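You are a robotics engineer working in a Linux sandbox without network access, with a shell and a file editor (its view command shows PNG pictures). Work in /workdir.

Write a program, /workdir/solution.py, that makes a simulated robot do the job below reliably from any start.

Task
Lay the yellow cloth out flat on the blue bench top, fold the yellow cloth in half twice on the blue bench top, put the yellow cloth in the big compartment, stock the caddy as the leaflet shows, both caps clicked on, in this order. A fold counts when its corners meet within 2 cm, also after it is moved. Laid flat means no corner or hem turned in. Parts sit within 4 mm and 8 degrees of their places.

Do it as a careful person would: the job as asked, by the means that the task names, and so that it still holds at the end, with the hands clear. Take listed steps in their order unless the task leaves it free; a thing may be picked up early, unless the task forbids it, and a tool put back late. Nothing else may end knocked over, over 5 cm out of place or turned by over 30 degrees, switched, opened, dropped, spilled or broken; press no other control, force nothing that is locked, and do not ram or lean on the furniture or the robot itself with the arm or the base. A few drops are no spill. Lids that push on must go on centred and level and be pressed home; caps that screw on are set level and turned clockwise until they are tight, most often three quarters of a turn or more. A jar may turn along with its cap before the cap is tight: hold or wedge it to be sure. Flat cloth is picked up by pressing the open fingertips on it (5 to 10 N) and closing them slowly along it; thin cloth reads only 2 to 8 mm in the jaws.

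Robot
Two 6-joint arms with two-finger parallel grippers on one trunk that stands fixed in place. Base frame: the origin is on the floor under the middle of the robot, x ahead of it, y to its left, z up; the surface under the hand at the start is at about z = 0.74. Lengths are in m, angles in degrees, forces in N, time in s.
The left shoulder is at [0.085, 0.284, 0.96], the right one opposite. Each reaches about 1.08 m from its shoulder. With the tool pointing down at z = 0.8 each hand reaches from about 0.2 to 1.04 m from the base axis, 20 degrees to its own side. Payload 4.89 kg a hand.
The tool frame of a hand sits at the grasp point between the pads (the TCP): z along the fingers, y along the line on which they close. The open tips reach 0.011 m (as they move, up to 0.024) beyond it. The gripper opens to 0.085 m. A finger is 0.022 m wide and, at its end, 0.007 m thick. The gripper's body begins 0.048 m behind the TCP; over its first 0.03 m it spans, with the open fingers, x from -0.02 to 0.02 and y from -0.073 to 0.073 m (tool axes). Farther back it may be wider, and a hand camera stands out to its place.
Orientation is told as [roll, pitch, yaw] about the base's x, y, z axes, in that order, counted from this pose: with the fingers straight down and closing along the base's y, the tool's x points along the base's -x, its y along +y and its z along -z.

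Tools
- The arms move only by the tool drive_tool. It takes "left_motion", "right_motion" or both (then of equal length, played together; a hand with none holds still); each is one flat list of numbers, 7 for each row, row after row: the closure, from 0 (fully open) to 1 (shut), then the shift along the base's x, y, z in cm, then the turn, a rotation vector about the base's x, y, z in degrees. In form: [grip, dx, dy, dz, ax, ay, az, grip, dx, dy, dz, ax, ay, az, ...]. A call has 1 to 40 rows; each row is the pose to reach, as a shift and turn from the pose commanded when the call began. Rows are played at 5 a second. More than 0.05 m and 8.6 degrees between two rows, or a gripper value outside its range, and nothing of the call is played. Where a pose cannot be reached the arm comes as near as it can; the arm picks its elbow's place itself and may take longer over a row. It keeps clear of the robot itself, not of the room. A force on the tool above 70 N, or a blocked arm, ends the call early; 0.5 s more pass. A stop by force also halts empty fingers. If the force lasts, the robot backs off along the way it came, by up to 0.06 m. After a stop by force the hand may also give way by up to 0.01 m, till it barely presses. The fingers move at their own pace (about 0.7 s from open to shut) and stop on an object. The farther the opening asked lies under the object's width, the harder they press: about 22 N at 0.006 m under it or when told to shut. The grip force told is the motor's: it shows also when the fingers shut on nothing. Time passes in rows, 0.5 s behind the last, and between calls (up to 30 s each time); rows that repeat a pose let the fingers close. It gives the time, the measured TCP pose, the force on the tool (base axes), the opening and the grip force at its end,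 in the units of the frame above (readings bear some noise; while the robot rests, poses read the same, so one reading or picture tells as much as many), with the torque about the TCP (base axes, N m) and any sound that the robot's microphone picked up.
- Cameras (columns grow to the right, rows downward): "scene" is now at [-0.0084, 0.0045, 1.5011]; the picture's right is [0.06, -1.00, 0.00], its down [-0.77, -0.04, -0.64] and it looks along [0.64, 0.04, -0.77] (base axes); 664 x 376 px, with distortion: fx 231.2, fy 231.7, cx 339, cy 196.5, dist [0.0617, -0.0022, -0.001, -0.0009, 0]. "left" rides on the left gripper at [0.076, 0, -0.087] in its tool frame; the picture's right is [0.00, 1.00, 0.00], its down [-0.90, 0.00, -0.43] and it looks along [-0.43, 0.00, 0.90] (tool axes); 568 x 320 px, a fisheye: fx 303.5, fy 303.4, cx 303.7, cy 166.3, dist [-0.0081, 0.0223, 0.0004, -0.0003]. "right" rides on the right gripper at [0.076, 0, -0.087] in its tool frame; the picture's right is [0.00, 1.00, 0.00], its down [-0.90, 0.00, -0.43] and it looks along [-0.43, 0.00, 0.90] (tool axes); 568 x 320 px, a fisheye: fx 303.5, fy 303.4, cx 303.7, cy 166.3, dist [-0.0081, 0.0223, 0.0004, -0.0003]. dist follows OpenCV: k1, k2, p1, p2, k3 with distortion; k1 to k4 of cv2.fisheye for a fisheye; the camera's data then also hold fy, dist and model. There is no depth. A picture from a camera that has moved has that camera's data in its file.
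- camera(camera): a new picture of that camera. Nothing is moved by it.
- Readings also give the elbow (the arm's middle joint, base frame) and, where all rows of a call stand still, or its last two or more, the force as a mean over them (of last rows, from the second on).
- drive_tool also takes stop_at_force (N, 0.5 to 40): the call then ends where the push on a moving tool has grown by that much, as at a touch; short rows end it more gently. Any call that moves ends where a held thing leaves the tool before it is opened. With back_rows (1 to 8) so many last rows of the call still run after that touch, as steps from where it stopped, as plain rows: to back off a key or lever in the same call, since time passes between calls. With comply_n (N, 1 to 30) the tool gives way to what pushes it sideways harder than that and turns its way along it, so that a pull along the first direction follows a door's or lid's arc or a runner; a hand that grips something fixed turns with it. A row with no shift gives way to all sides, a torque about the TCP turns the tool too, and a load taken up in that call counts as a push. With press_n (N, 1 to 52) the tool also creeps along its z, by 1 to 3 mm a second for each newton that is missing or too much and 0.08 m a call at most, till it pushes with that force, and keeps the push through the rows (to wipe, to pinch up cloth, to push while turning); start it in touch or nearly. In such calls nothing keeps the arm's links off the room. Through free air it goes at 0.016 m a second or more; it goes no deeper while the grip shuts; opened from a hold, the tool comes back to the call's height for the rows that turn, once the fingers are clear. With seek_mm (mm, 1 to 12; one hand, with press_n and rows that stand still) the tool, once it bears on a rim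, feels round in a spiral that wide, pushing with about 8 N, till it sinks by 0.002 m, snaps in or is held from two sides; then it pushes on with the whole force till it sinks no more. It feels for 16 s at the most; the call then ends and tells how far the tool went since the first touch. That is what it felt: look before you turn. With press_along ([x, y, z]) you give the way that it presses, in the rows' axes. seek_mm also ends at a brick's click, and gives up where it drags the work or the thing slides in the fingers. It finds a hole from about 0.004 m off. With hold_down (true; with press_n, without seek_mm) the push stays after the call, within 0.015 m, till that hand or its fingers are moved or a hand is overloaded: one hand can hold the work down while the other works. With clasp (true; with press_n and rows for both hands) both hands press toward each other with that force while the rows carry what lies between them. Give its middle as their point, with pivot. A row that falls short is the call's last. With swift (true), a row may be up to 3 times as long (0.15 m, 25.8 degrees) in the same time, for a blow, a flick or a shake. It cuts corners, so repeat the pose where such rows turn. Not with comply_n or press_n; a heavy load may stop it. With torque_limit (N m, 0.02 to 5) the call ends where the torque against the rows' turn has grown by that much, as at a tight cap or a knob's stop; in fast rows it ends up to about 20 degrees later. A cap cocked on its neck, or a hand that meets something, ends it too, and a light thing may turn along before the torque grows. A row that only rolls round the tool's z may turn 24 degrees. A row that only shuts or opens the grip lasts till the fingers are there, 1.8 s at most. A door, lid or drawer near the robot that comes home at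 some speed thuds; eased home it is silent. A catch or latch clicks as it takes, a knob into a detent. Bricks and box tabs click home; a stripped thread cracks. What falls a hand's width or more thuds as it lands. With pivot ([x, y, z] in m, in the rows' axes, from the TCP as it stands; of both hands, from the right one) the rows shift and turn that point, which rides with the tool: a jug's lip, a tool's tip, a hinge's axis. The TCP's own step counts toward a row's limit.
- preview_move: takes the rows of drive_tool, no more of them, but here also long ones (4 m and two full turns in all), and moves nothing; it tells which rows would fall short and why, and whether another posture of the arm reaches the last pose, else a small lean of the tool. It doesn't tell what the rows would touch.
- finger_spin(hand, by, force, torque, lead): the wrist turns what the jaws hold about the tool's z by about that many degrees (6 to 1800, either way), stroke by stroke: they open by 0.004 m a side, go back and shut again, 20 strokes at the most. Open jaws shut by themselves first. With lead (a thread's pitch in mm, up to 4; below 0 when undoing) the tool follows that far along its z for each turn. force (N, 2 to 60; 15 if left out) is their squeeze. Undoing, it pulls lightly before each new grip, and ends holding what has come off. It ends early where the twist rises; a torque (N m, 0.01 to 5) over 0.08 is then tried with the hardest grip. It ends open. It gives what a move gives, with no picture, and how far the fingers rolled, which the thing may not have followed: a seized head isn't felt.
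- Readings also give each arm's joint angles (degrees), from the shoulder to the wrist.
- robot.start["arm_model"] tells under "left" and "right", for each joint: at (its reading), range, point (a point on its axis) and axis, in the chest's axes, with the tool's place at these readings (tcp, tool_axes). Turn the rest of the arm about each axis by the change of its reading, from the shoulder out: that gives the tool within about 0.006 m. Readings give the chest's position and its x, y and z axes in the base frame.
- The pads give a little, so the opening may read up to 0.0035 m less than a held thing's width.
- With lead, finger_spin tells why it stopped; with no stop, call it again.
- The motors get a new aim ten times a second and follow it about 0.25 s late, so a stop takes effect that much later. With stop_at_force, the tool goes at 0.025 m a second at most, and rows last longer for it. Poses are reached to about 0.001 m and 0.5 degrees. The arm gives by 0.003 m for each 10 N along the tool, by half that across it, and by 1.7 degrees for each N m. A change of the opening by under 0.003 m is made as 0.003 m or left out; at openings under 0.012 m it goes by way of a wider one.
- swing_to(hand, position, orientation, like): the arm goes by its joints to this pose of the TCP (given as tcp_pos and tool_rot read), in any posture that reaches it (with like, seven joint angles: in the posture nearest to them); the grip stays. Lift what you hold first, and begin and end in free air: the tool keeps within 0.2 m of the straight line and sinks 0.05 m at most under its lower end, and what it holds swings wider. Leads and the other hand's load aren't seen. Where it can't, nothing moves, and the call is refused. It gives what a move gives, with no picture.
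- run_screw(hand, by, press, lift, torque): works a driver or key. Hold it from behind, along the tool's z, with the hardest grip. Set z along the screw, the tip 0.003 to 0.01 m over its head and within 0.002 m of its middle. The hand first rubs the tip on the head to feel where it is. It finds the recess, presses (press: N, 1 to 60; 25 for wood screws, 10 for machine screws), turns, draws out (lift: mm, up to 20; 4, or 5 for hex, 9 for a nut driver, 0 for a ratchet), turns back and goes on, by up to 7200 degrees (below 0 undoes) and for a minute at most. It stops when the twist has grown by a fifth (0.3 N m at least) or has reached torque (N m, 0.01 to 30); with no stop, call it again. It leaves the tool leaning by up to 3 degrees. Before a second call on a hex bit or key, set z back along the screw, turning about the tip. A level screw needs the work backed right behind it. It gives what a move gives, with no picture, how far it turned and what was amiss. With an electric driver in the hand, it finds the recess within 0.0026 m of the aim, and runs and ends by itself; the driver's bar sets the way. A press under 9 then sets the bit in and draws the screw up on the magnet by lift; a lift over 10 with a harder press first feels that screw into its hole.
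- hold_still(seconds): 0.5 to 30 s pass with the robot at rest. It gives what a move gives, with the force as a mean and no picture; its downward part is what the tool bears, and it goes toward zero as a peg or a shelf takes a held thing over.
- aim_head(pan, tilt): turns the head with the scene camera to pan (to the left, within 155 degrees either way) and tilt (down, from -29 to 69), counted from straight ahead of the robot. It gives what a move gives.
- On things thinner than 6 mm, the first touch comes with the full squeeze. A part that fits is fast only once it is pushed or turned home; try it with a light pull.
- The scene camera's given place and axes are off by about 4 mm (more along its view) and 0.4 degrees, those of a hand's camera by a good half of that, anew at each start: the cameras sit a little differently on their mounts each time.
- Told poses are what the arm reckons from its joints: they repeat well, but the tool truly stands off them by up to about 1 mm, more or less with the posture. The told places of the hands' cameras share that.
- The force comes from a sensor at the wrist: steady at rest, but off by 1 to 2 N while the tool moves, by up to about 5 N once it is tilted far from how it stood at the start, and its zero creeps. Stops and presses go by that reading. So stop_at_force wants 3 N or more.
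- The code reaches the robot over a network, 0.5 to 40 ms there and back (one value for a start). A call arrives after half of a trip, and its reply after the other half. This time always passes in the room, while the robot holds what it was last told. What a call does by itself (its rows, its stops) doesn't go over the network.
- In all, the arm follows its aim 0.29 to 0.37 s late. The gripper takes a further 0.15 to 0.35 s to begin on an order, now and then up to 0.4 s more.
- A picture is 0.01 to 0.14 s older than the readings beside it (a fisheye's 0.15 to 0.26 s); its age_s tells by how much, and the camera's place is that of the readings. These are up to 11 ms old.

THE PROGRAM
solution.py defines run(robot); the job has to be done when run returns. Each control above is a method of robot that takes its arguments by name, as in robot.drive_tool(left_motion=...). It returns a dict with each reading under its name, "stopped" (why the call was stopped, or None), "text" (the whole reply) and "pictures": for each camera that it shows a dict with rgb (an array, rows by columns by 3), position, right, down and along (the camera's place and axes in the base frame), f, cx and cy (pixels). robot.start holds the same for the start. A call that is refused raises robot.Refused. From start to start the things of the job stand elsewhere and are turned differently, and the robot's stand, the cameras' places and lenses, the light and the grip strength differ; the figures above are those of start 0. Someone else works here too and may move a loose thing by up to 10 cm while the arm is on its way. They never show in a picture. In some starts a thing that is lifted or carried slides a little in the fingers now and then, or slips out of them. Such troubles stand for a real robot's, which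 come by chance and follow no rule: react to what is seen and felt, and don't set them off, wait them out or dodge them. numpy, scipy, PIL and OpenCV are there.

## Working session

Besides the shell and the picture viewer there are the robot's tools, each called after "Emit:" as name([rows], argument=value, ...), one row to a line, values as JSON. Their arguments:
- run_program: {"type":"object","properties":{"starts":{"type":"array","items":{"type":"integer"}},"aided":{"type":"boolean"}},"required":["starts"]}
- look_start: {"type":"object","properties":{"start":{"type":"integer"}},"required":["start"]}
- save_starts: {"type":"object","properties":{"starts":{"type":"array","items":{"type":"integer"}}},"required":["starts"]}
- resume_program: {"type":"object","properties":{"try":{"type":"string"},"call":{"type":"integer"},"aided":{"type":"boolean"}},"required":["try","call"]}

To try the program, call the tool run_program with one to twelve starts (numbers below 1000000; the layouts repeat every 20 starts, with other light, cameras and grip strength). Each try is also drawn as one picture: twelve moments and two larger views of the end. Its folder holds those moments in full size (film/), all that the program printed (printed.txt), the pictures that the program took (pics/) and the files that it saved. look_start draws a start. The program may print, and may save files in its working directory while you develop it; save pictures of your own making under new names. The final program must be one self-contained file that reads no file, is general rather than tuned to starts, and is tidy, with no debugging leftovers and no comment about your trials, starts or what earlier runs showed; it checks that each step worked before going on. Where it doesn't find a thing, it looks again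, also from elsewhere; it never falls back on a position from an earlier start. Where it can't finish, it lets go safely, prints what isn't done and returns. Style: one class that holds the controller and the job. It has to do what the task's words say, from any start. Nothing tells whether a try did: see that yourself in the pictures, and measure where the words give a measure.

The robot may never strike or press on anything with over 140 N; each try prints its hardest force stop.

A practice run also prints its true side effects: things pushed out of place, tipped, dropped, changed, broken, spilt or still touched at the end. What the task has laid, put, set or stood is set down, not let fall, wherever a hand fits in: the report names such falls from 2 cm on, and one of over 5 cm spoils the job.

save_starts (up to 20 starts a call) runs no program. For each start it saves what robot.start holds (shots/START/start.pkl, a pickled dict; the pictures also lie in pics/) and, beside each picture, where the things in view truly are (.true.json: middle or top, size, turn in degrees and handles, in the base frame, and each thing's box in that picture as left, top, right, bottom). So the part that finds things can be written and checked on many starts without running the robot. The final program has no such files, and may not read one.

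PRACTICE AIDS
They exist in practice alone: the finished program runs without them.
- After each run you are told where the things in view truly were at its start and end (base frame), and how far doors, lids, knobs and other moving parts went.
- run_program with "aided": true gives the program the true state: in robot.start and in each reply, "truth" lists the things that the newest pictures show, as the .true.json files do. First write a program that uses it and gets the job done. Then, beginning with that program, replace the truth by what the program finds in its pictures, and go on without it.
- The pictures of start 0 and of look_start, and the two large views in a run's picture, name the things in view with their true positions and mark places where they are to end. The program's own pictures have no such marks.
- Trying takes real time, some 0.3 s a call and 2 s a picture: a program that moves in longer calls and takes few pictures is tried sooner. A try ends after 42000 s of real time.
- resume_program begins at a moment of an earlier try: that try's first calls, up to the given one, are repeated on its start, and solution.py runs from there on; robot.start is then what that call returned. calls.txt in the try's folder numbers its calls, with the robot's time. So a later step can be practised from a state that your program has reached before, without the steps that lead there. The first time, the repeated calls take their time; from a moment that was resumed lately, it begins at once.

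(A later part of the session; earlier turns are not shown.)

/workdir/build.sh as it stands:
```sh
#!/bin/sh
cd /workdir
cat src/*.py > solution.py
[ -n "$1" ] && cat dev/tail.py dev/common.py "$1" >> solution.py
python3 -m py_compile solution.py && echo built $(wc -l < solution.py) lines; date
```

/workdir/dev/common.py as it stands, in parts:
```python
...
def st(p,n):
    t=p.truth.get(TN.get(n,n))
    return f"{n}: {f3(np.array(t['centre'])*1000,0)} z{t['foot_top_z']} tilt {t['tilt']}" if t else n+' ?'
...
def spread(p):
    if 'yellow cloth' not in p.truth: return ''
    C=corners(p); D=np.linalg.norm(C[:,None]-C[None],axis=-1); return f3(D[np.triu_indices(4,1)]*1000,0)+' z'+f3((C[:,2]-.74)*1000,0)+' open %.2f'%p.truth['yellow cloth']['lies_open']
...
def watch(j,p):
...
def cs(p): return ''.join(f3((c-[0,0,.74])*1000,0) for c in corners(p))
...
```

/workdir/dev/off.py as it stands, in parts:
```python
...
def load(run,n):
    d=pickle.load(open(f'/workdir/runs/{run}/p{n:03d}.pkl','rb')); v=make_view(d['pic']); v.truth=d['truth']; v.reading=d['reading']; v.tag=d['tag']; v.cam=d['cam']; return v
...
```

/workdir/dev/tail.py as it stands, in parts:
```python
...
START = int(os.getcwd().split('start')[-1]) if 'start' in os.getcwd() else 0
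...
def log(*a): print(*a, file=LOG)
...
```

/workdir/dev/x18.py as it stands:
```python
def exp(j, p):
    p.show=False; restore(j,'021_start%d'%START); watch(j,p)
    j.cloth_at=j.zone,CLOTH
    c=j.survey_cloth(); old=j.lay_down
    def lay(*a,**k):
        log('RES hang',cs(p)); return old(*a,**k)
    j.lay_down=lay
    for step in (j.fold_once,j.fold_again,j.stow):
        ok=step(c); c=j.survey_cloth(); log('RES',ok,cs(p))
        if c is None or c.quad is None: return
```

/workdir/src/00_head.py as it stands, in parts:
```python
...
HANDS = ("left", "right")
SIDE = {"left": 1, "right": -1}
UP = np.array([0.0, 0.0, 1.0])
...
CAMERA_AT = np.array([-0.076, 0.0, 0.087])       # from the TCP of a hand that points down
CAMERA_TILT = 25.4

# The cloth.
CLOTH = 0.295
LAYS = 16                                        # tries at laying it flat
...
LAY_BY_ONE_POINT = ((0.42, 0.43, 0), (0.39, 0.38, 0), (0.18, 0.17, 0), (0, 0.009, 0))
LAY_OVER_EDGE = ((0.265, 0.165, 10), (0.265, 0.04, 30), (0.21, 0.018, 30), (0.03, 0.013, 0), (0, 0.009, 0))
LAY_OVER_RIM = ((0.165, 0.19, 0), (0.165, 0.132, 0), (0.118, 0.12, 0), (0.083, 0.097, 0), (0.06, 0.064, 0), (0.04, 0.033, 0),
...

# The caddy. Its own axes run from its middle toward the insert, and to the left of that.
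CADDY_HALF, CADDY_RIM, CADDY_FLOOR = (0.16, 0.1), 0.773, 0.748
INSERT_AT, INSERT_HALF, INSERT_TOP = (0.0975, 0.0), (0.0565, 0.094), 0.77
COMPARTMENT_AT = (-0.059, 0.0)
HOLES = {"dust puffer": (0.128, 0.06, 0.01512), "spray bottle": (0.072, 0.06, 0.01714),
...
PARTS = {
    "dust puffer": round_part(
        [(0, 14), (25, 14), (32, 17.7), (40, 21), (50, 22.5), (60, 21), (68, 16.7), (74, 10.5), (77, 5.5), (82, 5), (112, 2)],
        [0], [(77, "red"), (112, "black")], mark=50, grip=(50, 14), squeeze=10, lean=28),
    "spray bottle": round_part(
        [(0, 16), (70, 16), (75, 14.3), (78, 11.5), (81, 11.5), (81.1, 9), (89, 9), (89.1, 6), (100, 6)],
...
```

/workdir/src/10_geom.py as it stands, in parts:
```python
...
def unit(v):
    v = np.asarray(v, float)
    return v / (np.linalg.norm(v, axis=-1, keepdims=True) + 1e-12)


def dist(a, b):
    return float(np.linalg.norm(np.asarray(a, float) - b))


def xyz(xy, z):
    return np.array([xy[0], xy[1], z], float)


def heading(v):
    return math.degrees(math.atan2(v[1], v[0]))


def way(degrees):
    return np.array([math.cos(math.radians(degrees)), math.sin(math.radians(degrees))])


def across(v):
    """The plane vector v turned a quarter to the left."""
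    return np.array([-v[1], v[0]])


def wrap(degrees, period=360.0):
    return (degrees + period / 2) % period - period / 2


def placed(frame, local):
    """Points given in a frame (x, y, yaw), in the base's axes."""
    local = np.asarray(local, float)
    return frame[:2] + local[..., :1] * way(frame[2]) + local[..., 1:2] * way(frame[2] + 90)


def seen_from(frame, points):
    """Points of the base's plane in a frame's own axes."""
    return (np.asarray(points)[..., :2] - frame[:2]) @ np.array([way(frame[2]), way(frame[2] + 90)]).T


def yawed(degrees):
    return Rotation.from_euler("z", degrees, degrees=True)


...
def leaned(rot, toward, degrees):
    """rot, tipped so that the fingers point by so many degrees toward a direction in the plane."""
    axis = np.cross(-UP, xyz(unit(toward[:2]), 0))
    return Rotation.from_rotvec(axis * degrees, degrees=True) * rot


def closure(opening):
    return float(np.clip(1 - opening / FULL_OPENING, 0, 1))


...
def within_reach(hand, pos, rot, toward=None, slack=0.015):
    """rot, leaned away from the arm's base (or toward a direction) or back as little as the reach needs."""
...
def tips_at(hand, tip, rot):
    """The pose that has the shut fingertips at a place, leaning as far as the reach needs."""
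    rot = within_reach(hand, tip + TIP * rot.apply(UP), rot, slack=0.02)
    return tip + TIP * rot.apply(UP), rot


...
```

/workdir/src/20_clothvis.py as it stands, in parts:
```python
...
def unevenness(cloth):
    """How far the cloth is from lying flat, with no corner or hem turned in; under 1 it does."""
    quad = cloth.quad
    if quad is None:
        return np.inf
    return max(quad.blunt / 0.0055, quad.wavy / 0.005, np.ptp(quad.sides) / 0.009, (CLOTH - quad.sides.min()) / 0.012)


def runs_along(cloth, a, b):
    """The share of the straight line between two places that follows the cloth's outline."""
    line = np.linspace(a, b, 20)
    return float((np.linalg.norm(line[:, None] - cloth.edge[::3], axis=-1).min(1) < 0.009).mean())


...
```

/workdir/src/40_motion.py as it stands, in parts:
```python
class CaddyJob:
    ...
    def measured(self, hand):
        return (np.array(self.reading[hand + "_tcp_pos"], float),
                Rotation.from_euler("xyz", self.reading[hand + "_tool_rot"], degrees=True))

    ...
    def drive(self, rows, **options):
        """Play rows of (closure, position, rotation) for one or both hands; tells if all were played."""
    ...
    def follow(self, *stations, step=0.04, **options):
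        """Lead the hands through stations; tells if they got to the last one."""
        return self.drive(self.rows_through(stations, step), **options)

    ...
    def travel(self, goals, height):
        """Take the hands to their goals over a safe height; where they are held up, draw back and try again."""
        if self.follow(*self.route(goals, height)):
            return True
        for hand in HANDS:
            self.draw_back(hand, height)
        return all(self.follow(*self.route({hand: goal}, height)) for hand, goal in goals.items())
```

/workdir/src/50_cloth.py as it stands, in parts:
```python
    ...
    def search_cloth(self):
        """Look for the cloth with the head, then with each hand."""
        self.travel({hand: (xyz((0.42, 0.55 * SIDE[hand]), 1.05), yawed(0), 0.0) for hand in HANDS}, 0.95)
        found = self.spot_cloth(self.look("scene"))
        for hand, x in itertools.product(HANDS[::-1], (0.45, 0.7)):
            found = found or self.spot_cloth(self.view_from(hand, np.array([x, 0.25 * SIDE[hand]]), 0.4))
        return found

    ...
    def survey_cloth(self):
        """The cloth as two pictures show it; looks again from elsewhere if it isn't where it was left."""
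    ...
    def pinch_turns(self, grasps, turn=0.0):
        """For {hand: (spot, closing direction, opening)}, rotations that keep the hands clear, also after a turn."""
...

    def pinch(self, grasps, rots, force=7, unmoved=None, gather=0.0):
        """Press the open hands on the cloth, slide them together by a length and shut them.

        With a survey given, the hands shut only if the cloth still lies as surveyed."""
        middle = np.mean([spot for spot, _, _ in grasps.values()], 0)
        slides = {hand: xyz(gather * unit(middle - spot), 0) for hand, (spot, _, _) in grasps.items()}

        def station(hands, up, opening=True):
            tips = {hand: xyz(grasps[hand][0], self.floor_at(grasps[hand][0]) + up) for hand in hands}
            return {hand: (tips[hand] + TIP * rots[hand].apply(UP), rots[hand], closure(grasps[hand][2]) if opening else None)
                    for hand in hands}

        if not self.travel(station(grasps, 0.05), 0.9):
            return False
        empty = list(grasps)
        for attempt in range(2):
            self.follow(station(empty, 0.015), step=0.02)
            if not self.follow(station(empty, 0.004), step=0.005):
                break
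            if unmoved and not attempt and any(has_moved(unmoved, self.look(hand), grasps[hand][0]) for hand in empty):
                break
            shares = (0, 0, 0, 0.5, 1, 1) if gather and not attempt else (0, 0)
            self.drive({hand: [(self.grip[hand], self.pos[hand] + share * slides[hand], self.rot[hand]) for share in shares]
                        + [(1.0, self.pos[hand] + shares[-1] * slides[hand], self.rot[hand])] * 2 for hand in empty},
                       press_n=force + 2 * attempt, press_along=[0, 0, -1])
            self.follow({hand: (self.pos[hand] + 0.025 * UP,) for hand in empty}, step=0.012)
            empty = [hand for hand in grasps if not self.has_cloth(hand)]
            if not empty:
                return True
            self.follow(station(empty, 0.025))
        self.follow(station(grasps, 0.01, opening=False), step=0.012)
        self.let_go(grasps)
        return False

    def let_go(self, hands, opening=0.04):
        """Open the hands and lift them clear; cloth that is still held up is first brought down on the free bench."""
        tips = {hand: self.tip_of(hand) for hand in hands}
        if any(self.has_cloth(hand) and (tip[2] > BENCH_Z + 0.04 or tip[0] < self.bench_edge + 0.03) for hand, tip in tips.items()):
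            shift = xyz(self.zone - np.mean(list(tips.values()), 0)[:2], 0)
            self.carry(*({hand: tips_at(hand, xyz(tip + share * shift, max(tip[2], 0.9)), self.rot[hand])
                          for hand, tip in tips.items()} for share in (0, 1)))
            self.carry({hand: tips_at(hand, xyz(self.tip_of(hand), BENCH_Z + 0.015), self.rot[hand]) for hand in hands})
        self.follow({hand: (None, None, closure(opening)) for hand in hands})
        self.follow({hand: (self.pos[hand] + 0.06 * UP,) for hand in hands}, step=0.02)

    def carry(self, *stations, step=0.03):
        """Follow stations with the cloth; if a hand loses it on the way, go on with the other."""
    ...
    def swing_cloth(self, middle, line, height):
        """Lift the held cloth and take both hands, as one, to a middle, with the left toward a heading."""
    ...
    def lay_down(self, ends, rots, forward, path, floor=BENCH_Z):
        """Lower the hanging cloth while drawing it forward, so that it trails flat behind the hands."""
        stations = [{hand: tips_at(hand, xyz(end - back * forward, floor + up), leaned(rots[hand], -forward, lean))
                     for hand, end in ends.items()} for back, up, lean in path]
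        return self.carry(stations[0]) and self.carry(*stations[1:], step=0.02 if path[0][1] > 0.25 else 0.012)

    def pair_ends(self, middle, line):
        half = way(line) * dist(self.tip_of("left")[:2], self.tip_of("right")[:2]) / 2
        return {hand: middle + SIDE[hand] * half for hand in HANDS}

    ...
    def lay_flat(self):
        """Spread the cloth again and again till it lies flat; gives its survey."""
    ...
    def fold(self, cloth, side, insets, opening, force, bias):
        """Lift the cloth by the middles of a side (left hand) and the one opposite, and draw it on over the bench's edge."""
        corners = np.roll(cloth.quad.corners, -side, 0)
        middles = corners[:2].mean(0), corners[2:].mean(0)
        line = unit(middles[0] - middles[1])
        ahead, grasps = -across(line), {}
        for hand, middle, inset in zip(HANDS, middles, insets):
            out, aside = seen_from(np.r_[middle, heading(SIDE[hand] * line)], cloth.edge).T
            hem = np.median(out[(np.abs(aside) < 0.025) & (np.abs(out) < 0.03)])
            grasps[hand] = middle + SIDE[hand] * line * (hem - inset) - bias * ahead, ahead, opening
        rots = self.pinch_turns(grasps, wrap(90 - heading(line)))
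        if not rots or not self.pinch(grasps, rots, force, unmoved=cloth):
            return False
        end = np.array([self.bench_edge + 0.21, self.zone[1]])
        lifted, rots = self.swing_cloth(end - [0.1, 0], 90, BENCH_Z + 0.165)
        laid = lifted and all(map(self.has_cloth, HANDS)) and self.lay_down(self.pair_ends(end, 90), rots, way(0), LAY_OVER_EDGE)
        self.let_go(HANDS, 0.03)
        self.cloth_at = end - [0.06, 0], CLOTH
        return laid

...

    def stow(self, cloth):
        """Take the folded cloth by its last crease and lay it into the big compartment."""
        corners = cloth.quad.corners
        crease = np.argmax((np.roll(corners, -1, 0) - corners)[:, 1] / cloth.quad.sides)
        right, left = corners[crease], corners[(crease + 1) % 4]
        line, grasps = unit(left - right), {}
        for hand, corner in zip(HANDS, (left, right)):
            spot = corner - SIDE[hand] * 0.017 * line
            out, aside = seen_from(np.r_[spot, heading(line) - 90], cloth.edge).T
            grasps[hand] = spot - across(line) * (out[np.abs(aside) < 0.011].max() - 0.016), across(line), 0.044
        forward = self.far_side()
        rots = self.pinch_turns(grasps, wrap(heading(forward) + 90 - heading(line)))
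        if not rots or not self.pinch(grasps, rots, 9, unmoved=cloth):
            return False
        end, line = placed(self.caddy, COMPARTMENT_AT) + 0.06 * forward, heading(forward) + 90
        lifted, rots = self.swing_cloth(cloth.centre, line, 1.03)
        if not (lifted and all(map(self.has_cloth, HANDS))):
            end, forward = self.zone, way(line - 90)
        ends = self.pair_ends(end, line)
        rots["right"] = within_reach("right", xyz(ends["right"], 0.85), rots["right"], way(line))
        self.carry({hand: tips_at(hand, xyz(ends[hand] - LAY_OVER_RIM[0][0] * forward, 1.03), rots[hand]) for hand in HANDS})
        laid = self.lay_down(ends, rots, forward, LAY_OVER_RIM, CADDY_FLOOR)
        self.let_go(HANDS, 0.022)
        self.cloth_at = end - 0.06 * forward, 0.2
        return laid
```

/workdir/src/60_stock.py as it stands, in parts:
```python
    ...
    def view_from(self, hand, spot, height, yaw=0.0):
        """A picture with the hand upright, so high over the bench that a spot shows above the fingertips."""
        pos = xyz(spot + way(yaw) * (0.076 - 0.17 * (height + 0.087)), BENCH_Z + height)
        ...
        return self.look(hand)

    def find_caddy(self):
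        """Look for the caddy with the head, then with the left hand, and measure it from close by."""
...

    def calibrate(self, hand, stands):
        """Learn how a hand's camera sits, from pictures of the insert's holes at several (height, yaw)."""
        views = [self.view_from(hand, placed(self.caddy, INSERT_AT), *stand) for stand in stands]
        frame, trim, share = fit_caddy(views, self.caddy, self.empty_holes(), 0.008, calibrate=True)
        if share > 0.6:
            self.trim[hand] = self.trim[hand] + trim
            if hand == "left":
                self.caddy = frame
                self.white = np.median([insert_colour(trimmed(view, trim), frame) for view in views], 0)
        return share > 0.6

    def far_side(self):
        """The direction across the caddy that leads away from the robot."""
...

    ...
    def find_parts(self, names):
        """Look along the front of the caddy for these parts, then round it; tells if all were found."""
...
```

View /workdir/runs/027_start43/film.png

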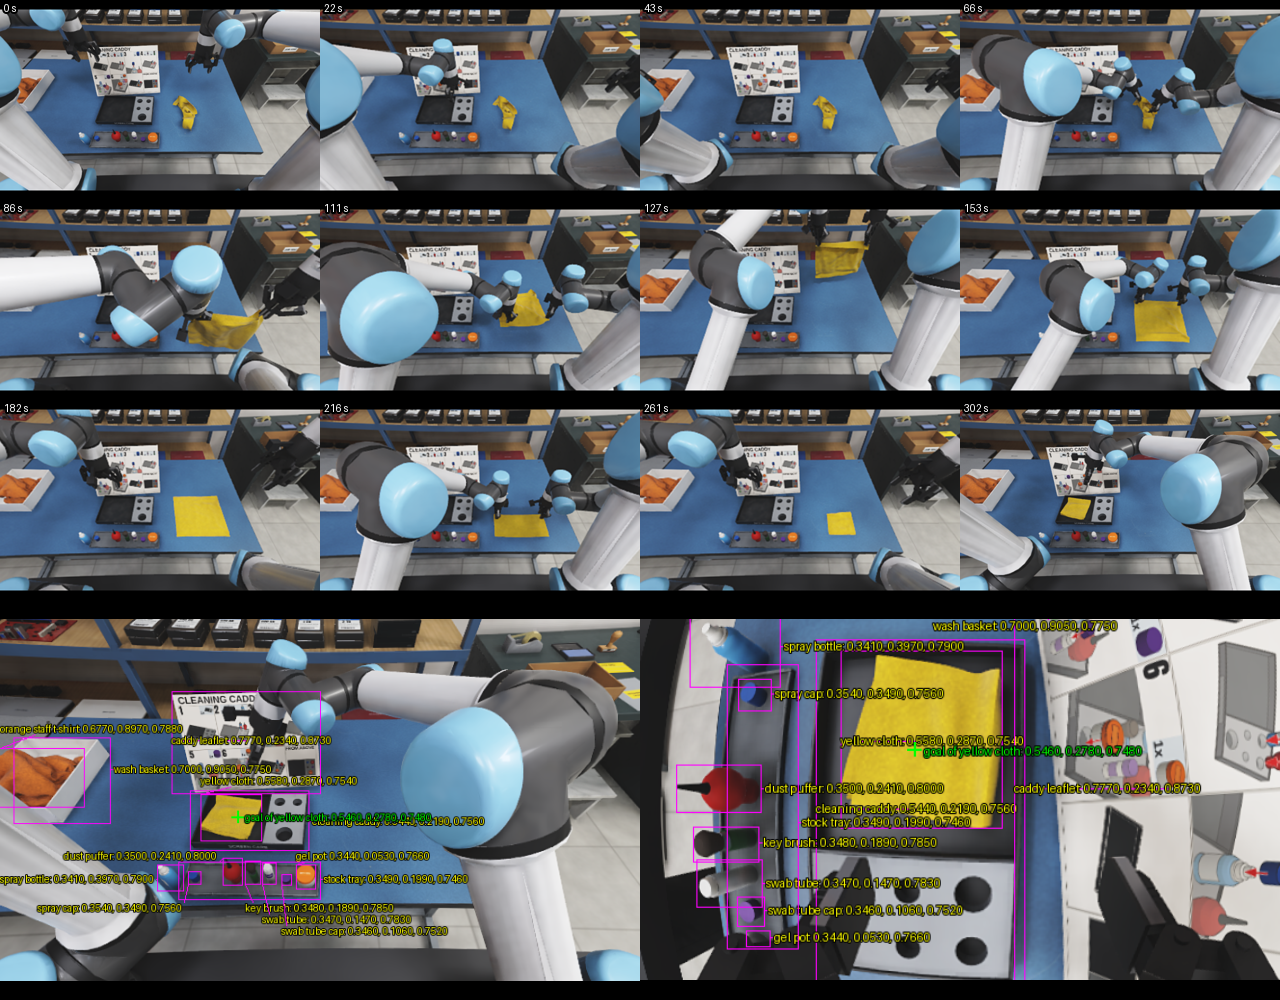

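View /workdir/tmp/a.png

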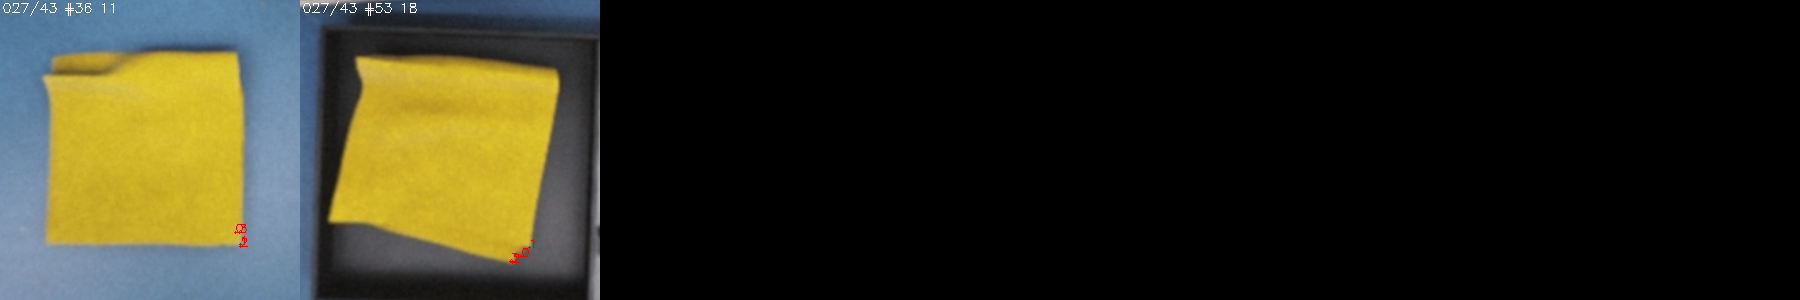

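```bash
cd /workdir; grep -n -A22 "fold_again -> True" runs/027_start43/log.txt | cut -c1-230 | tail -20; python3 - <<'E'
import pickle,glob
d=pickle.load(open(sorted(glob.glob('/workdir/runs/027_start43/p*.pkl'))[-1],'rb'))
for k in ('yellow cloth','big compartment'): print(d['truth'][k])
E
```

```text
50-#35 t263.4 view_cloth<survey_cloth R[0.5023 -0.3206 0.9589][0 26 -90] F[-0.4 0.2 -0.6] g84.8/0 
51-#36 camera right view_cloth<survey_cloth
52-  > survey_cloth -> 0.25 [149 147 143 149] wavy 2.6 blunt 5.1 u 12.64 | [11 11 4 2 10 10] z[1 6 4 3] open 0.24
53-RES True [386 -289 1][377 -293 6][376 -293 4][386 -292 3]
54-#37 t270.3 pinch<stow L[0.5066 -0.1558 0.8130][-0 -20 -88] F[0.2 0.7 0.1] g43.9/0 R[0.5081 -0.2765 0.8144][0 0 92] F[0.3 -0.4 0.1] g44.9/0 
55-#38 t271.4 pinch<stow L[0.5066 -0.1561 0.7780][-0 -20 -88] F[0.3 0.4 -0.2] g43.9/0 R[0.5086 -0.2766 0.7793][0 0 92] F[0.6 -0.2 -0.2] g44.9/0 
56-#39 t272.7 pinch<stow L[0.5064 -0.1560 0.7673][-0 -20 -88] F[0.0 0.4 0.4] g43.9/0 R[0.5086 -0.2765 0.7688][0 0 92] F[-0.1 0.3 0.0] g44.9/0 
57-#40 camera left pinch<stow
58-   .. has_moved False 0.0s
59-#41 camera right pinch<stow
60-   .. has_moved False 0.0s
61-#42 t274.9 pinch<stow L[0.5068 -0.1562 0.7683][-0 -20 -88] F[-1.3 -0.6 10.0] g6.5/25 R[0.5101 -0.2760 0.7687][-0 0 92] F[1.8 1.8 10.1] g4.0/25 
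62-#43 t276.2 pinch<stow L[0.5066 -0.1561 0.7885][-0 -20 -88] F[0.4 -0.6 -0.6] g4.3/25 R[0.5084 -0.2758 0.7900][0 0 92] F[-0.3 1.0 -0.2] g4.0/25 
63-  > pinch -> True 4.3 4.0
64-#44 t279.5 swing_cloth<stow L[0.4521 -0.1551 1.0523][-0 -20 -91] F[0.5 -1.3 -0.3] g4.3/25 R[0.4479 -0.2757 1.0537][0 -0 89] F[0.7 2.1 -0.5] g4.0/25 
65-#45 t283.6 stow L[0.4427 0.3467 1.0524][-0 -20 -91] F[0.4 -2.8 -0.9] g4.3/25 R[0.4387 0.2261 1.0543][0 0 89] F[-0.3 2.8 0.4] g4.0/25 
66-RES hang [439 228 155][429 226 173][430 243 160][440 243 159]
67-#46 t285.1 lay_down<lay L[0.4429 0.3469 0.9607][-0 -20 -91] F[0.3 -2.8 -0.1] g4.3/25 R[0.4385 0.2262 0.9629][0 0 89] F[-0.1 3.6 -0.6] g4.0/25 
68-#47 t291.2 lay_down<lay L[0.6077 0.3401 0.7807][-0 -20 -91] F[-0.5 -1.2 1.1] g4.3/25 R[0.6040 0.2201 0.7814][0 0 89] F[-0.2 2.3 0.6] g4.0/25 
69-  > lay_down -> True 4.3 4.0
{'name': 'yellow cloth', 'centre': [0.558, 0.287, 0.754], 'corners': [[0.511, 0.376, 0.749], [0.471, 0.239, 0.755], [0.618, 0.208, 0.755], [0.627, 0.348, 0.749]], 'top_z': 0.779, 'own_corners': [[0.476, 0.232, 0.749], [0.483, 0.226, 0.755], [0.471, 0.239, 0.755], [0.472, 0.24, 0.751]], 'lies_open': 0.25}
{'name': 'big compartment', 'top': [0.546, 0.278, 0.748], 'size': [0.19, 0.188], 'yaw': -92.0}
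```

```bash
cd /workdir; python3 - <<'E'
s=open('src/00_head.py').read()
a=s.index('LAY_OVER_EDGE ='); b=s.index('# The caddy. Its own')
s=s[:a]+'''LAY_OVER_EDGE = ((0.265, 0.165, 10), (0.265, 0.04, 30), (0.21, 0.018, 30), (0.03, 0.014, 30), (0, 0.012, 30))
LAY_OVER_RIM = ((0.145, 0.175, 0), (0.145, 0.117, 0), (0.1, 0.105, 0), (0.068, 0.083, 0), (0.048, 0.055, 0), (0.032, 0.03, 0),
                (0.012, 0.014, 0), (0, 0.009, 0))

'''+s[b:]
s=s.replace('COMPARTMENT_AT = (-0.059, 0.0)','COMPARTMENT_AT, COMPARTMENT_HALF = (-0.059, 0.0), 0.094')
s=s.replace('''CAMERA_TILT = 25.4
''','''CAMERA_TILT = 25.4
CALIBRATION_STANDS = {"left": ((0.18, 0), (0.15, -80), (0.15, 80), (0.32, 0)), "right": ((0.18, 60), (0.32, 0), (0.2, -20))}
''')
open('src/00_head.py','w').write(s)

s=open('src/50_cloth.py').read()
s=s.replace('''    def pinch(self, grasps, rots, force=7, unmoved=None, gather=0.0):
        """Press the open hands on the cloth, slide them together by a length and shut them.

        With a survey given, the hands shut only if the cloth still lies as surveyed."""
        middle = np.mean([spot for spot, _, _ in grasps.values()], 0)
        slides = {hand: xyz(gather * unit(middle - spot), 0) for hand, (spot, _, _) in grasps.items()}

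''','''    def closing_rows(self, hand, opening, slide, pinned):
        """Rows that slide a hand and shut it. Pinned, it slides as it shuts, so that one finger stays where it is."""
        if pinned:
            gaps = np.arange(opening, 0.0145, -0.0035)
            steps = list(zip([opening, *gaps, 0, 0, 0], [0, 0, *(1 - gaps / opening), 0.85, 0.9]))
        else:
            steps = [(opening, share) for share in ((0, 0, 0, 0.5, 1, 1) if slide.any() else (0, 0))] + [(0, 1)] * 2
        return [(closure(gap), self.pos[hand] + share * xyz(slide, 0), self.rot[hand]) for gap, share in steps]

    def pinch(self, grasps, rots, force=7, unmoved=None, gather=0.0, pinned=False):
        """Press the open hands on the cloth, slide them together by a length and shut them.

        With a survey given, the hands shut only if the cloth still lies as surveyed."""
        middle = np.mean([spot for spot, _, _ in grasps.values()], 0)
        slides = {hand: -closing * opening / 2 if pinned else gather * unit(middle - spot)
                  for hand, (spot, closing, opening) in grasps.items()}

''')
a=s.index('            shares = (0, 0, 0, 0.5, 1, 1) if gather'); b=s.index('                       press_n=force + 2 * attempt')
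s=s[:a]+'''            self.drive({hand: self.closing_rows(hand, grasps[hand][2], slides[hand], pinned) for hand in empty},
'''+s[b:]
s=s.replace('''    def let_go(self, hands, opening=0.04):''','''    def let_go(self, hands, opening=0.04, onward=(0, 0)):''')
s=s.replace('''        self.follow({hand: (self.pos[hand] + 0.06 * UP,) for hand in hands}, step=0.02)

    def carry''','''        self.follow(*({hand: (self.pos[hand] + xyz(onward, up),) for hand in hands} for up in (0.01, 0.06)), step=0.015)

    def carry''')
s=s.replace('''        self.let_go(HANDS, 0.03)
''','''        self.let_go(HANDS, 0.024, (0.025, 0))
''')
a=s.index('    def stow(self, cloth):')
s=s[:a]+'''    def stow(self, cloth):
        """Take the folded cloth by its last crease and lay it into the big compartment."""
        corners = cloth.quad.corners
        crease = np.argmax((np.roll(corners, -1, 0) - corners)[:, 1] / cloth.quad.sides)
        far_right, far_left, near_left, near_right = np.roll(corners, -crease, 0)
        line, opening = unit(near_left - near_right), 0.044
        ahead, length = -across(line), max(dist(far_left, near_left), dist(far_right, near_right))
        grasps = {hand: (near + unit(far - near) * (length + 0.01 - opening / 2) - SIDE[hand] * 0.017 * line, ahead, opening)
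                  for hand, near, far in (("left", near_left, far_left), ("right", near_right, far_right))}
        forward = self.far_side()
        rots = self.pinch_turns(grasps, wrap(heading(forward) + 90 - heading(line)))
        if not rots or not self.pinch(grasps, {hand: leaned(rots[hand], -ahead, 6) for hand in HANDS}, 9, cloth, pinned=True):
            return False
        end, line = placed(self.caddy, COMPARTMENT_AT) + 0.04 * forward, heading(forward) + 90
        lifted, rots = self.swing_cloth(cloth.centre, line, 1.02)
        if not (lifted and all(map(self.has_cloth, HANDS))):
            self.let_go(HANDS)
            return False
        ends = self.pair_ends(end, line)
        rots["right"] = within_reach("right", xyz(ends["right"], 0.85), rots["right"], way(line))
        self.carry({hand: tips_at(hand, xyz(ends[hand] - LAY_OVER_RIM[0][0] * forward, 1.02), rots[hand]) for hand in HANDS})
        laid = self.lay_down(ends, rots, forward, LAY_OVER_RIM, CADDY_FLOOR)
        self.let_go(HANDS, 0.022, 0.022 * forward)
        self.cloth_at = end - 0.04 * forward, 0.2
        return laid

    def is_stowed(self, cloth):
        return np.abs(seen_from(self.caddy, cloth.edge) - COMPARTMENT_AT).max() < COMPARTMENT_HALF + 0.008

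    def work_on(self, cloth, step, was_ready, is_done):
        """Do a step on the cloth, again if it left the cloth as it was; gives the survey that shows it done, or None."""
        for _ in range(4):
            step(cloth)
            cloth = self.survey_cloth()
            if cloth and is_done(cloth):
                return cloth
            if not (cloth and was_ready(cloth)):
                break
        return None

    def put_cloth_away(self):
        """Lay the cloth flat, fold it twice and stow it, from the beginning again if a fold fails; tells if it is done."""
        stages = ((self.fold_once, lambda cloth: unevenness(cloth) < 2, is_halved), (self.fold_again, is_halved, is_quartered),
                  (self.stow, is_quartered, self.is_stowed))
        for _ in range(3):
            cloth = self.lay_flat()
            if cloth is None:
                break
            for stage in stages:
                cloth = cloth and self.work_on(cloth, *stage)
            if cloth:
                return True
        return False
'''
open('src/50_cloth.py','w').write(s)

s=open('src/20_clothvis.py').read()
s=s.replace('''def runs_along(''','''def has_sides(cloth, short, long):
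    """Tells if the cloth's outline is a rectangle of these sides, as nearly as corners that meet leave it."""
    quad = cloth.quad
    if quad is None or quad.wavy > 0.009:
        return False
    excess = np.sort(quad.sides) - [short, short, long, long]
    return -0.03 < excess.min() and excess.max() < 0.016


def is_halved(cloth):
    return has_sides(cloth, CLOTH / 2, CLOTH)


def is_quartered(cloth):
    return has_sides(cloth, CLOTH / 2, CLOTH / 2)


def runs_along(''')
open('src/20_clothvis.py','w').write(s)

s=open('src/60_stock.py').read()
s=s.replace('''    def calibrate(self, hand, stands):
        """Learn how a hand's camera sits, from pictures of the insert's holes at several (height, yaw)."""
        views = [self.view_from(hand, placed(self.caddy, INSERT_AT), *stand) for stand in stands]
''','''    def calibrate(self, hand):
        """Learn how a hand's camera sits, from pictures of the insert's holes at several heights and yaws."""
        views = [self.view_from(hand, placed(self.caddy, INSERT_AT), *stand) for stand in CALIBRATION_STANDS[hand]]
''')
open('src/60_stock.py','w').write(s)

open('src/80_job.py','w').write('''
    # ------------------------------------------------------------ the job

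    def park(self, *hands):
        self.travel({hand: (xyz((0.42, 0.6 * SIDE[hand]), 1.05), yawed(0), 0.0) for hand in hands}, 0.95)

    def get_ready(self):
        """Find the things of the job and calibrate the hands' cameras; tells if the caddy was measured."""
        self.cloth_at = self.search_cloth()
        if not any(self.find_caddy() and self.calibrate("left") for _ in range(3)):
            return False
        self.find_parts(list(PARTS))
        self.park("left")
        self.calibrate("right")
        return True

    def stock_caddy(self):
        """Stock the caddy in the leaflet's order; gives the names of the parts that didn't get to their places."""
        self.park("right")
        self.find_caddy()
        self.find_parts(list(PARTS))
        missing = [name for name in PARTS if not self.stock(name)]
        return missing

    def run(self):
        undone = ["finding the caddy, and all that follows"]
        try:
            if self.get_ready():
                undone = ["folding and stowing the cloth", "stocking the caddy"]
                if self.put_cloth_away():
                    undone.pop(0)
                undone[-1:] = ["stocking the " + name for name in self.stock_caddy()]
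            self.park(*HANDS)
        except self.robot.Refused as refusal:
            print("A call was refused:", refusal)
        print("Not done: " + "; ".join(undone) if undone else "The job is done.")
''')
s=open('src/50_cloth.py').read()
s=s.replace('''        self.travel({hand: (xyz((0.42, 0.55 * SIDE[hand]), 1.05), yawed(0), 0.0) for hand in HANDS}, 0.95)
''','''        self.park(*HANDS)
''')
open('src/50_cloth.py','w').write(s)
open('dev/x19.py','w').write('''def exp(j, p):
    global LAYS; LAYS=9; p.show=False; watch(j,p); old=j.lay_down
    def lay(e,r,f,path,*a):
        if path in (LAY_OVER_EDGE,LAY_OVER_RIM): log('   hang',cs(p))
        return old(e,r,f,path,*a)
    j.lay_down=lay; wo=j.work_on
    def work(c,step,*a):
        if unevenness(c)<3: log('RES flat',spread(p))
        r=wo(c,step,*a); log('RES',r is not None,cs(p),'max %.0f'%(1000*np.linalg.norm(corners(p)[:,None]-corners(p),axis=-1).max()))
        if r is None: raise SystemError('fold bad')
        return r
    j.work_on=work; sk=j.stock
    def stock(n):
        r=sk(n); log('RES',r,st(p,n)); return r
    j.stock=stock
    if START%20 not in (17,2,9): j.stock_caddy=lambda:[]
    j.run()
''')
E
./build.sh dev/x19.py; grep -n "CLOTH\b" src/00_head.py; sed -n 1,104p src/25_caddyvis.py | head -110
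```

```text
built 1733 lines
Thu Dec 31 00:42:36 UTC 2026
26:CLOTH = 0.295


# ---------------------------------------------------------------- seeing the caddy

def insert_pattern(u, w):
    """The insert from above, light on dark, and where that pattern reaches."""
    outside = np.maximum(np.abs(u) - INSERT_HALF[0], np.abs(w) - INSERT_HALF[1])
    light = outside < 0
    for x, y, radius in HOLES.values():
        light &= np.hypot(u + INSERT_AT[0] - x, w - y) > radius
    return light, outside < 0.007


def best_match(image, grid, pattern, half, yaws):
    """The frame (x, y, yaw) at which a pattern fits a map best, and how well."""
    cells = round(half / grid.step)
    offsets = grid.step * (np.moveaxis(np.indices((2 * cells + 1,) * 2), 0, -1) - cells)
    image, best = np.pad(image, cells, "edge").astype(np.float32), (-1.0, None)
    for yaw in yaws:
        values, mask = (a.astype(np.float32) for a in pattern(offsets @ way(yaw), offsets @ way(yaw + 90)))
        values = mask * (values - values[mask > 0].mean())
        total, squares = (cv2.matchTemplate(a, mask, cv2.TM_CCORR) for a in (image, image ** 2))
        spread = np.maximum(squares - total ** 2 / mask.sum(), 0) + 0.01 * mask.sum()
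        fit = cv2.matchTemplate(image, values, cv2.TM_CCORR) / np.sqrt(spread * (values ** 2).sum())
        cell = np.unravel_index(np.argmax(fit), fit.shape)
        if fit[cell] > best[0]:
            best = float(fit[cell]), np.r_[grid.xy[cell], yaw]
    return best


def spot_caddy(view, centre, half):
    """The caddy's frame, roughly, if its insert shows within so far of a place."""
    grid = make_grid(centre, half, 0.003)
    light = np.log(from_above(view, grid, INSERT_TOP).min(-1) + 25)
    fit, frame = best_match(light, grid, insert_pattern, 0.12, range(-180, 180, 4))
    return np.r_[placed(frame, np.negative(INSERT_AT)), frame[2]] if fit > 0.55 else None


def insert_colour(view, frame):
    """The colour in which a picture shows the bare middle line of the insert."""
    uv = project(view, at_height(placed(frame, [(0.1, w) for w in np.arange(-0.03, 0.08, 0.005)]), INSERT_TOP))
    return np.median(read_picture(view.rgb, uv), 0)


def tray_pattern(u, w):
    outside = np.maximum(np.abs(u) - TRAY_HALF[0], np.abs(w) - TRAY_HALF[1])
    return outside > 0, np.abs(outside) < 0.014


def spot_tray(views, centre):
    """The tray's frame, from where the bench's blue ends in several pictures."""
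    frame = np.r_[centre, 0]
    for half, step, turns in ((0.42, 0.004, range(0, 180, 3)), (0.2, 0.001, np.arange(-2, 2.1, 0.5))):
        grid = make_grid(frame[:2], half, step)
        points = at_height(grid.xy, TRAY_RIM - 0.002)
        seen = [read_picture(view.valid, project(view, points)) for view in views]
        blue = sum(share * is_bench(from_above(view, grid, TRAY_RIM - 0.002)) for view, share in zip(views, seen))
        fit, frame = best_match((blue + 0.05) / (sum(seen) + 0.1), grid, tray_pattern, 0.2, frame[2] + np.array(turns))
    return frame if fit > 0.5 else None


def hole_rims(frame, names):
    """Points round the named holes, and the same a millimetre farther out."""
    ring = np.array([way(angle) for angle in range(0, 360, 10)])
    holes = np.array([HOLES[name] for name in names])[:, None]
    return [at_height(placed(frame, holes[..., :2] + (holes[..., 2:] + more) * ring).reshape(-1, 2), INSERT_TOP)
            for more in (0.0, 0.001)]


def find_rims(view, frame, names, reach):
    """Where the holes' rims show within reach of their due places: which points, their pixels and normals."""
    rim, outer = (project(view, points) for points in hole_rims(frame, names))
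    normals = unit(outer - rim)
    steps = np.linspace(-1, 1, 41) * (reach * np.median(np.linalg.norm(outer - rim, axis=1)) / 0.001 + 2)
    grey = cv2.GaussianBlur(view.rgb.mean(-1), (0, 0), 0.7)
    lines = rim[:, None] + steps[:, None] * normals[:, None]
    inner, beyond = (read_picture(grey, lines + side * 0.7 * normals[:, None], np.nan) for side in (-1, 1))
    rise = np.nan_to_num(beyond - inner)
    peak = np.clip(rise.argmax(1), 1, len(steps) - 2)
    before, top, after = (rise[np.arange(len(rise)), peak + k] for k in (-1, 0, 1))
    shift = steps[peak] + (steps[1] - steps[0]) * (before - after) / np.minimum(2 * (before - 2 * top + after), -1e-6)
    found = (top > 0.12 * beyond[:, -1]) & (top >= np.maximum(before, after)) & (read_picture(view.valid, rim) > 0.5)
    return found, (rim + shift[:, None] * normals)[found], normals[found]


def fit_caddy(views, frame, names, reach, calibrate=False):
    """The caddy's frame from the rims of its empty holes, the camera's trim and the share of the rims that fit."""
    start = np.r_[frame, np.zeros(6), 0.35]
    spread = np.r_[0.02, 0.02, 6.0, np.r_[[0.002] * 3, [0.004] * 3] * (1.0 if calibrate else 1e-3), 0.15]

    def misses(scaled):
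        values = start + scaled * spread
        rims = hole_rims(values[:3], names)[0]
        return np.concatenate([((project(trimmed(view, values[3:9]), rims[found]) - uv) * normals).sum(1)
                               - values[9]
                               for view, (found, uv, normals) in zip(views, seen)] + [scaled])

    scaled = np.zeros(10)
    for reach in (reach, reach / 2, 0.001, 0.001):
        values = start + scaled * spread
        seen = [find_rims(trimmed(view, values[3:9]), values[:3], names, reach) for view in views]
        scaled = optimize.least_squares(misses, scaled, loss="soft_l1", f_scale=0.5).x
    values = start + scaled * spread
    return values[:3], values[3:9], (np.abs(misses(scaled)[:-10]) < 1).sum() / (36 * len(names) * len(views))
```

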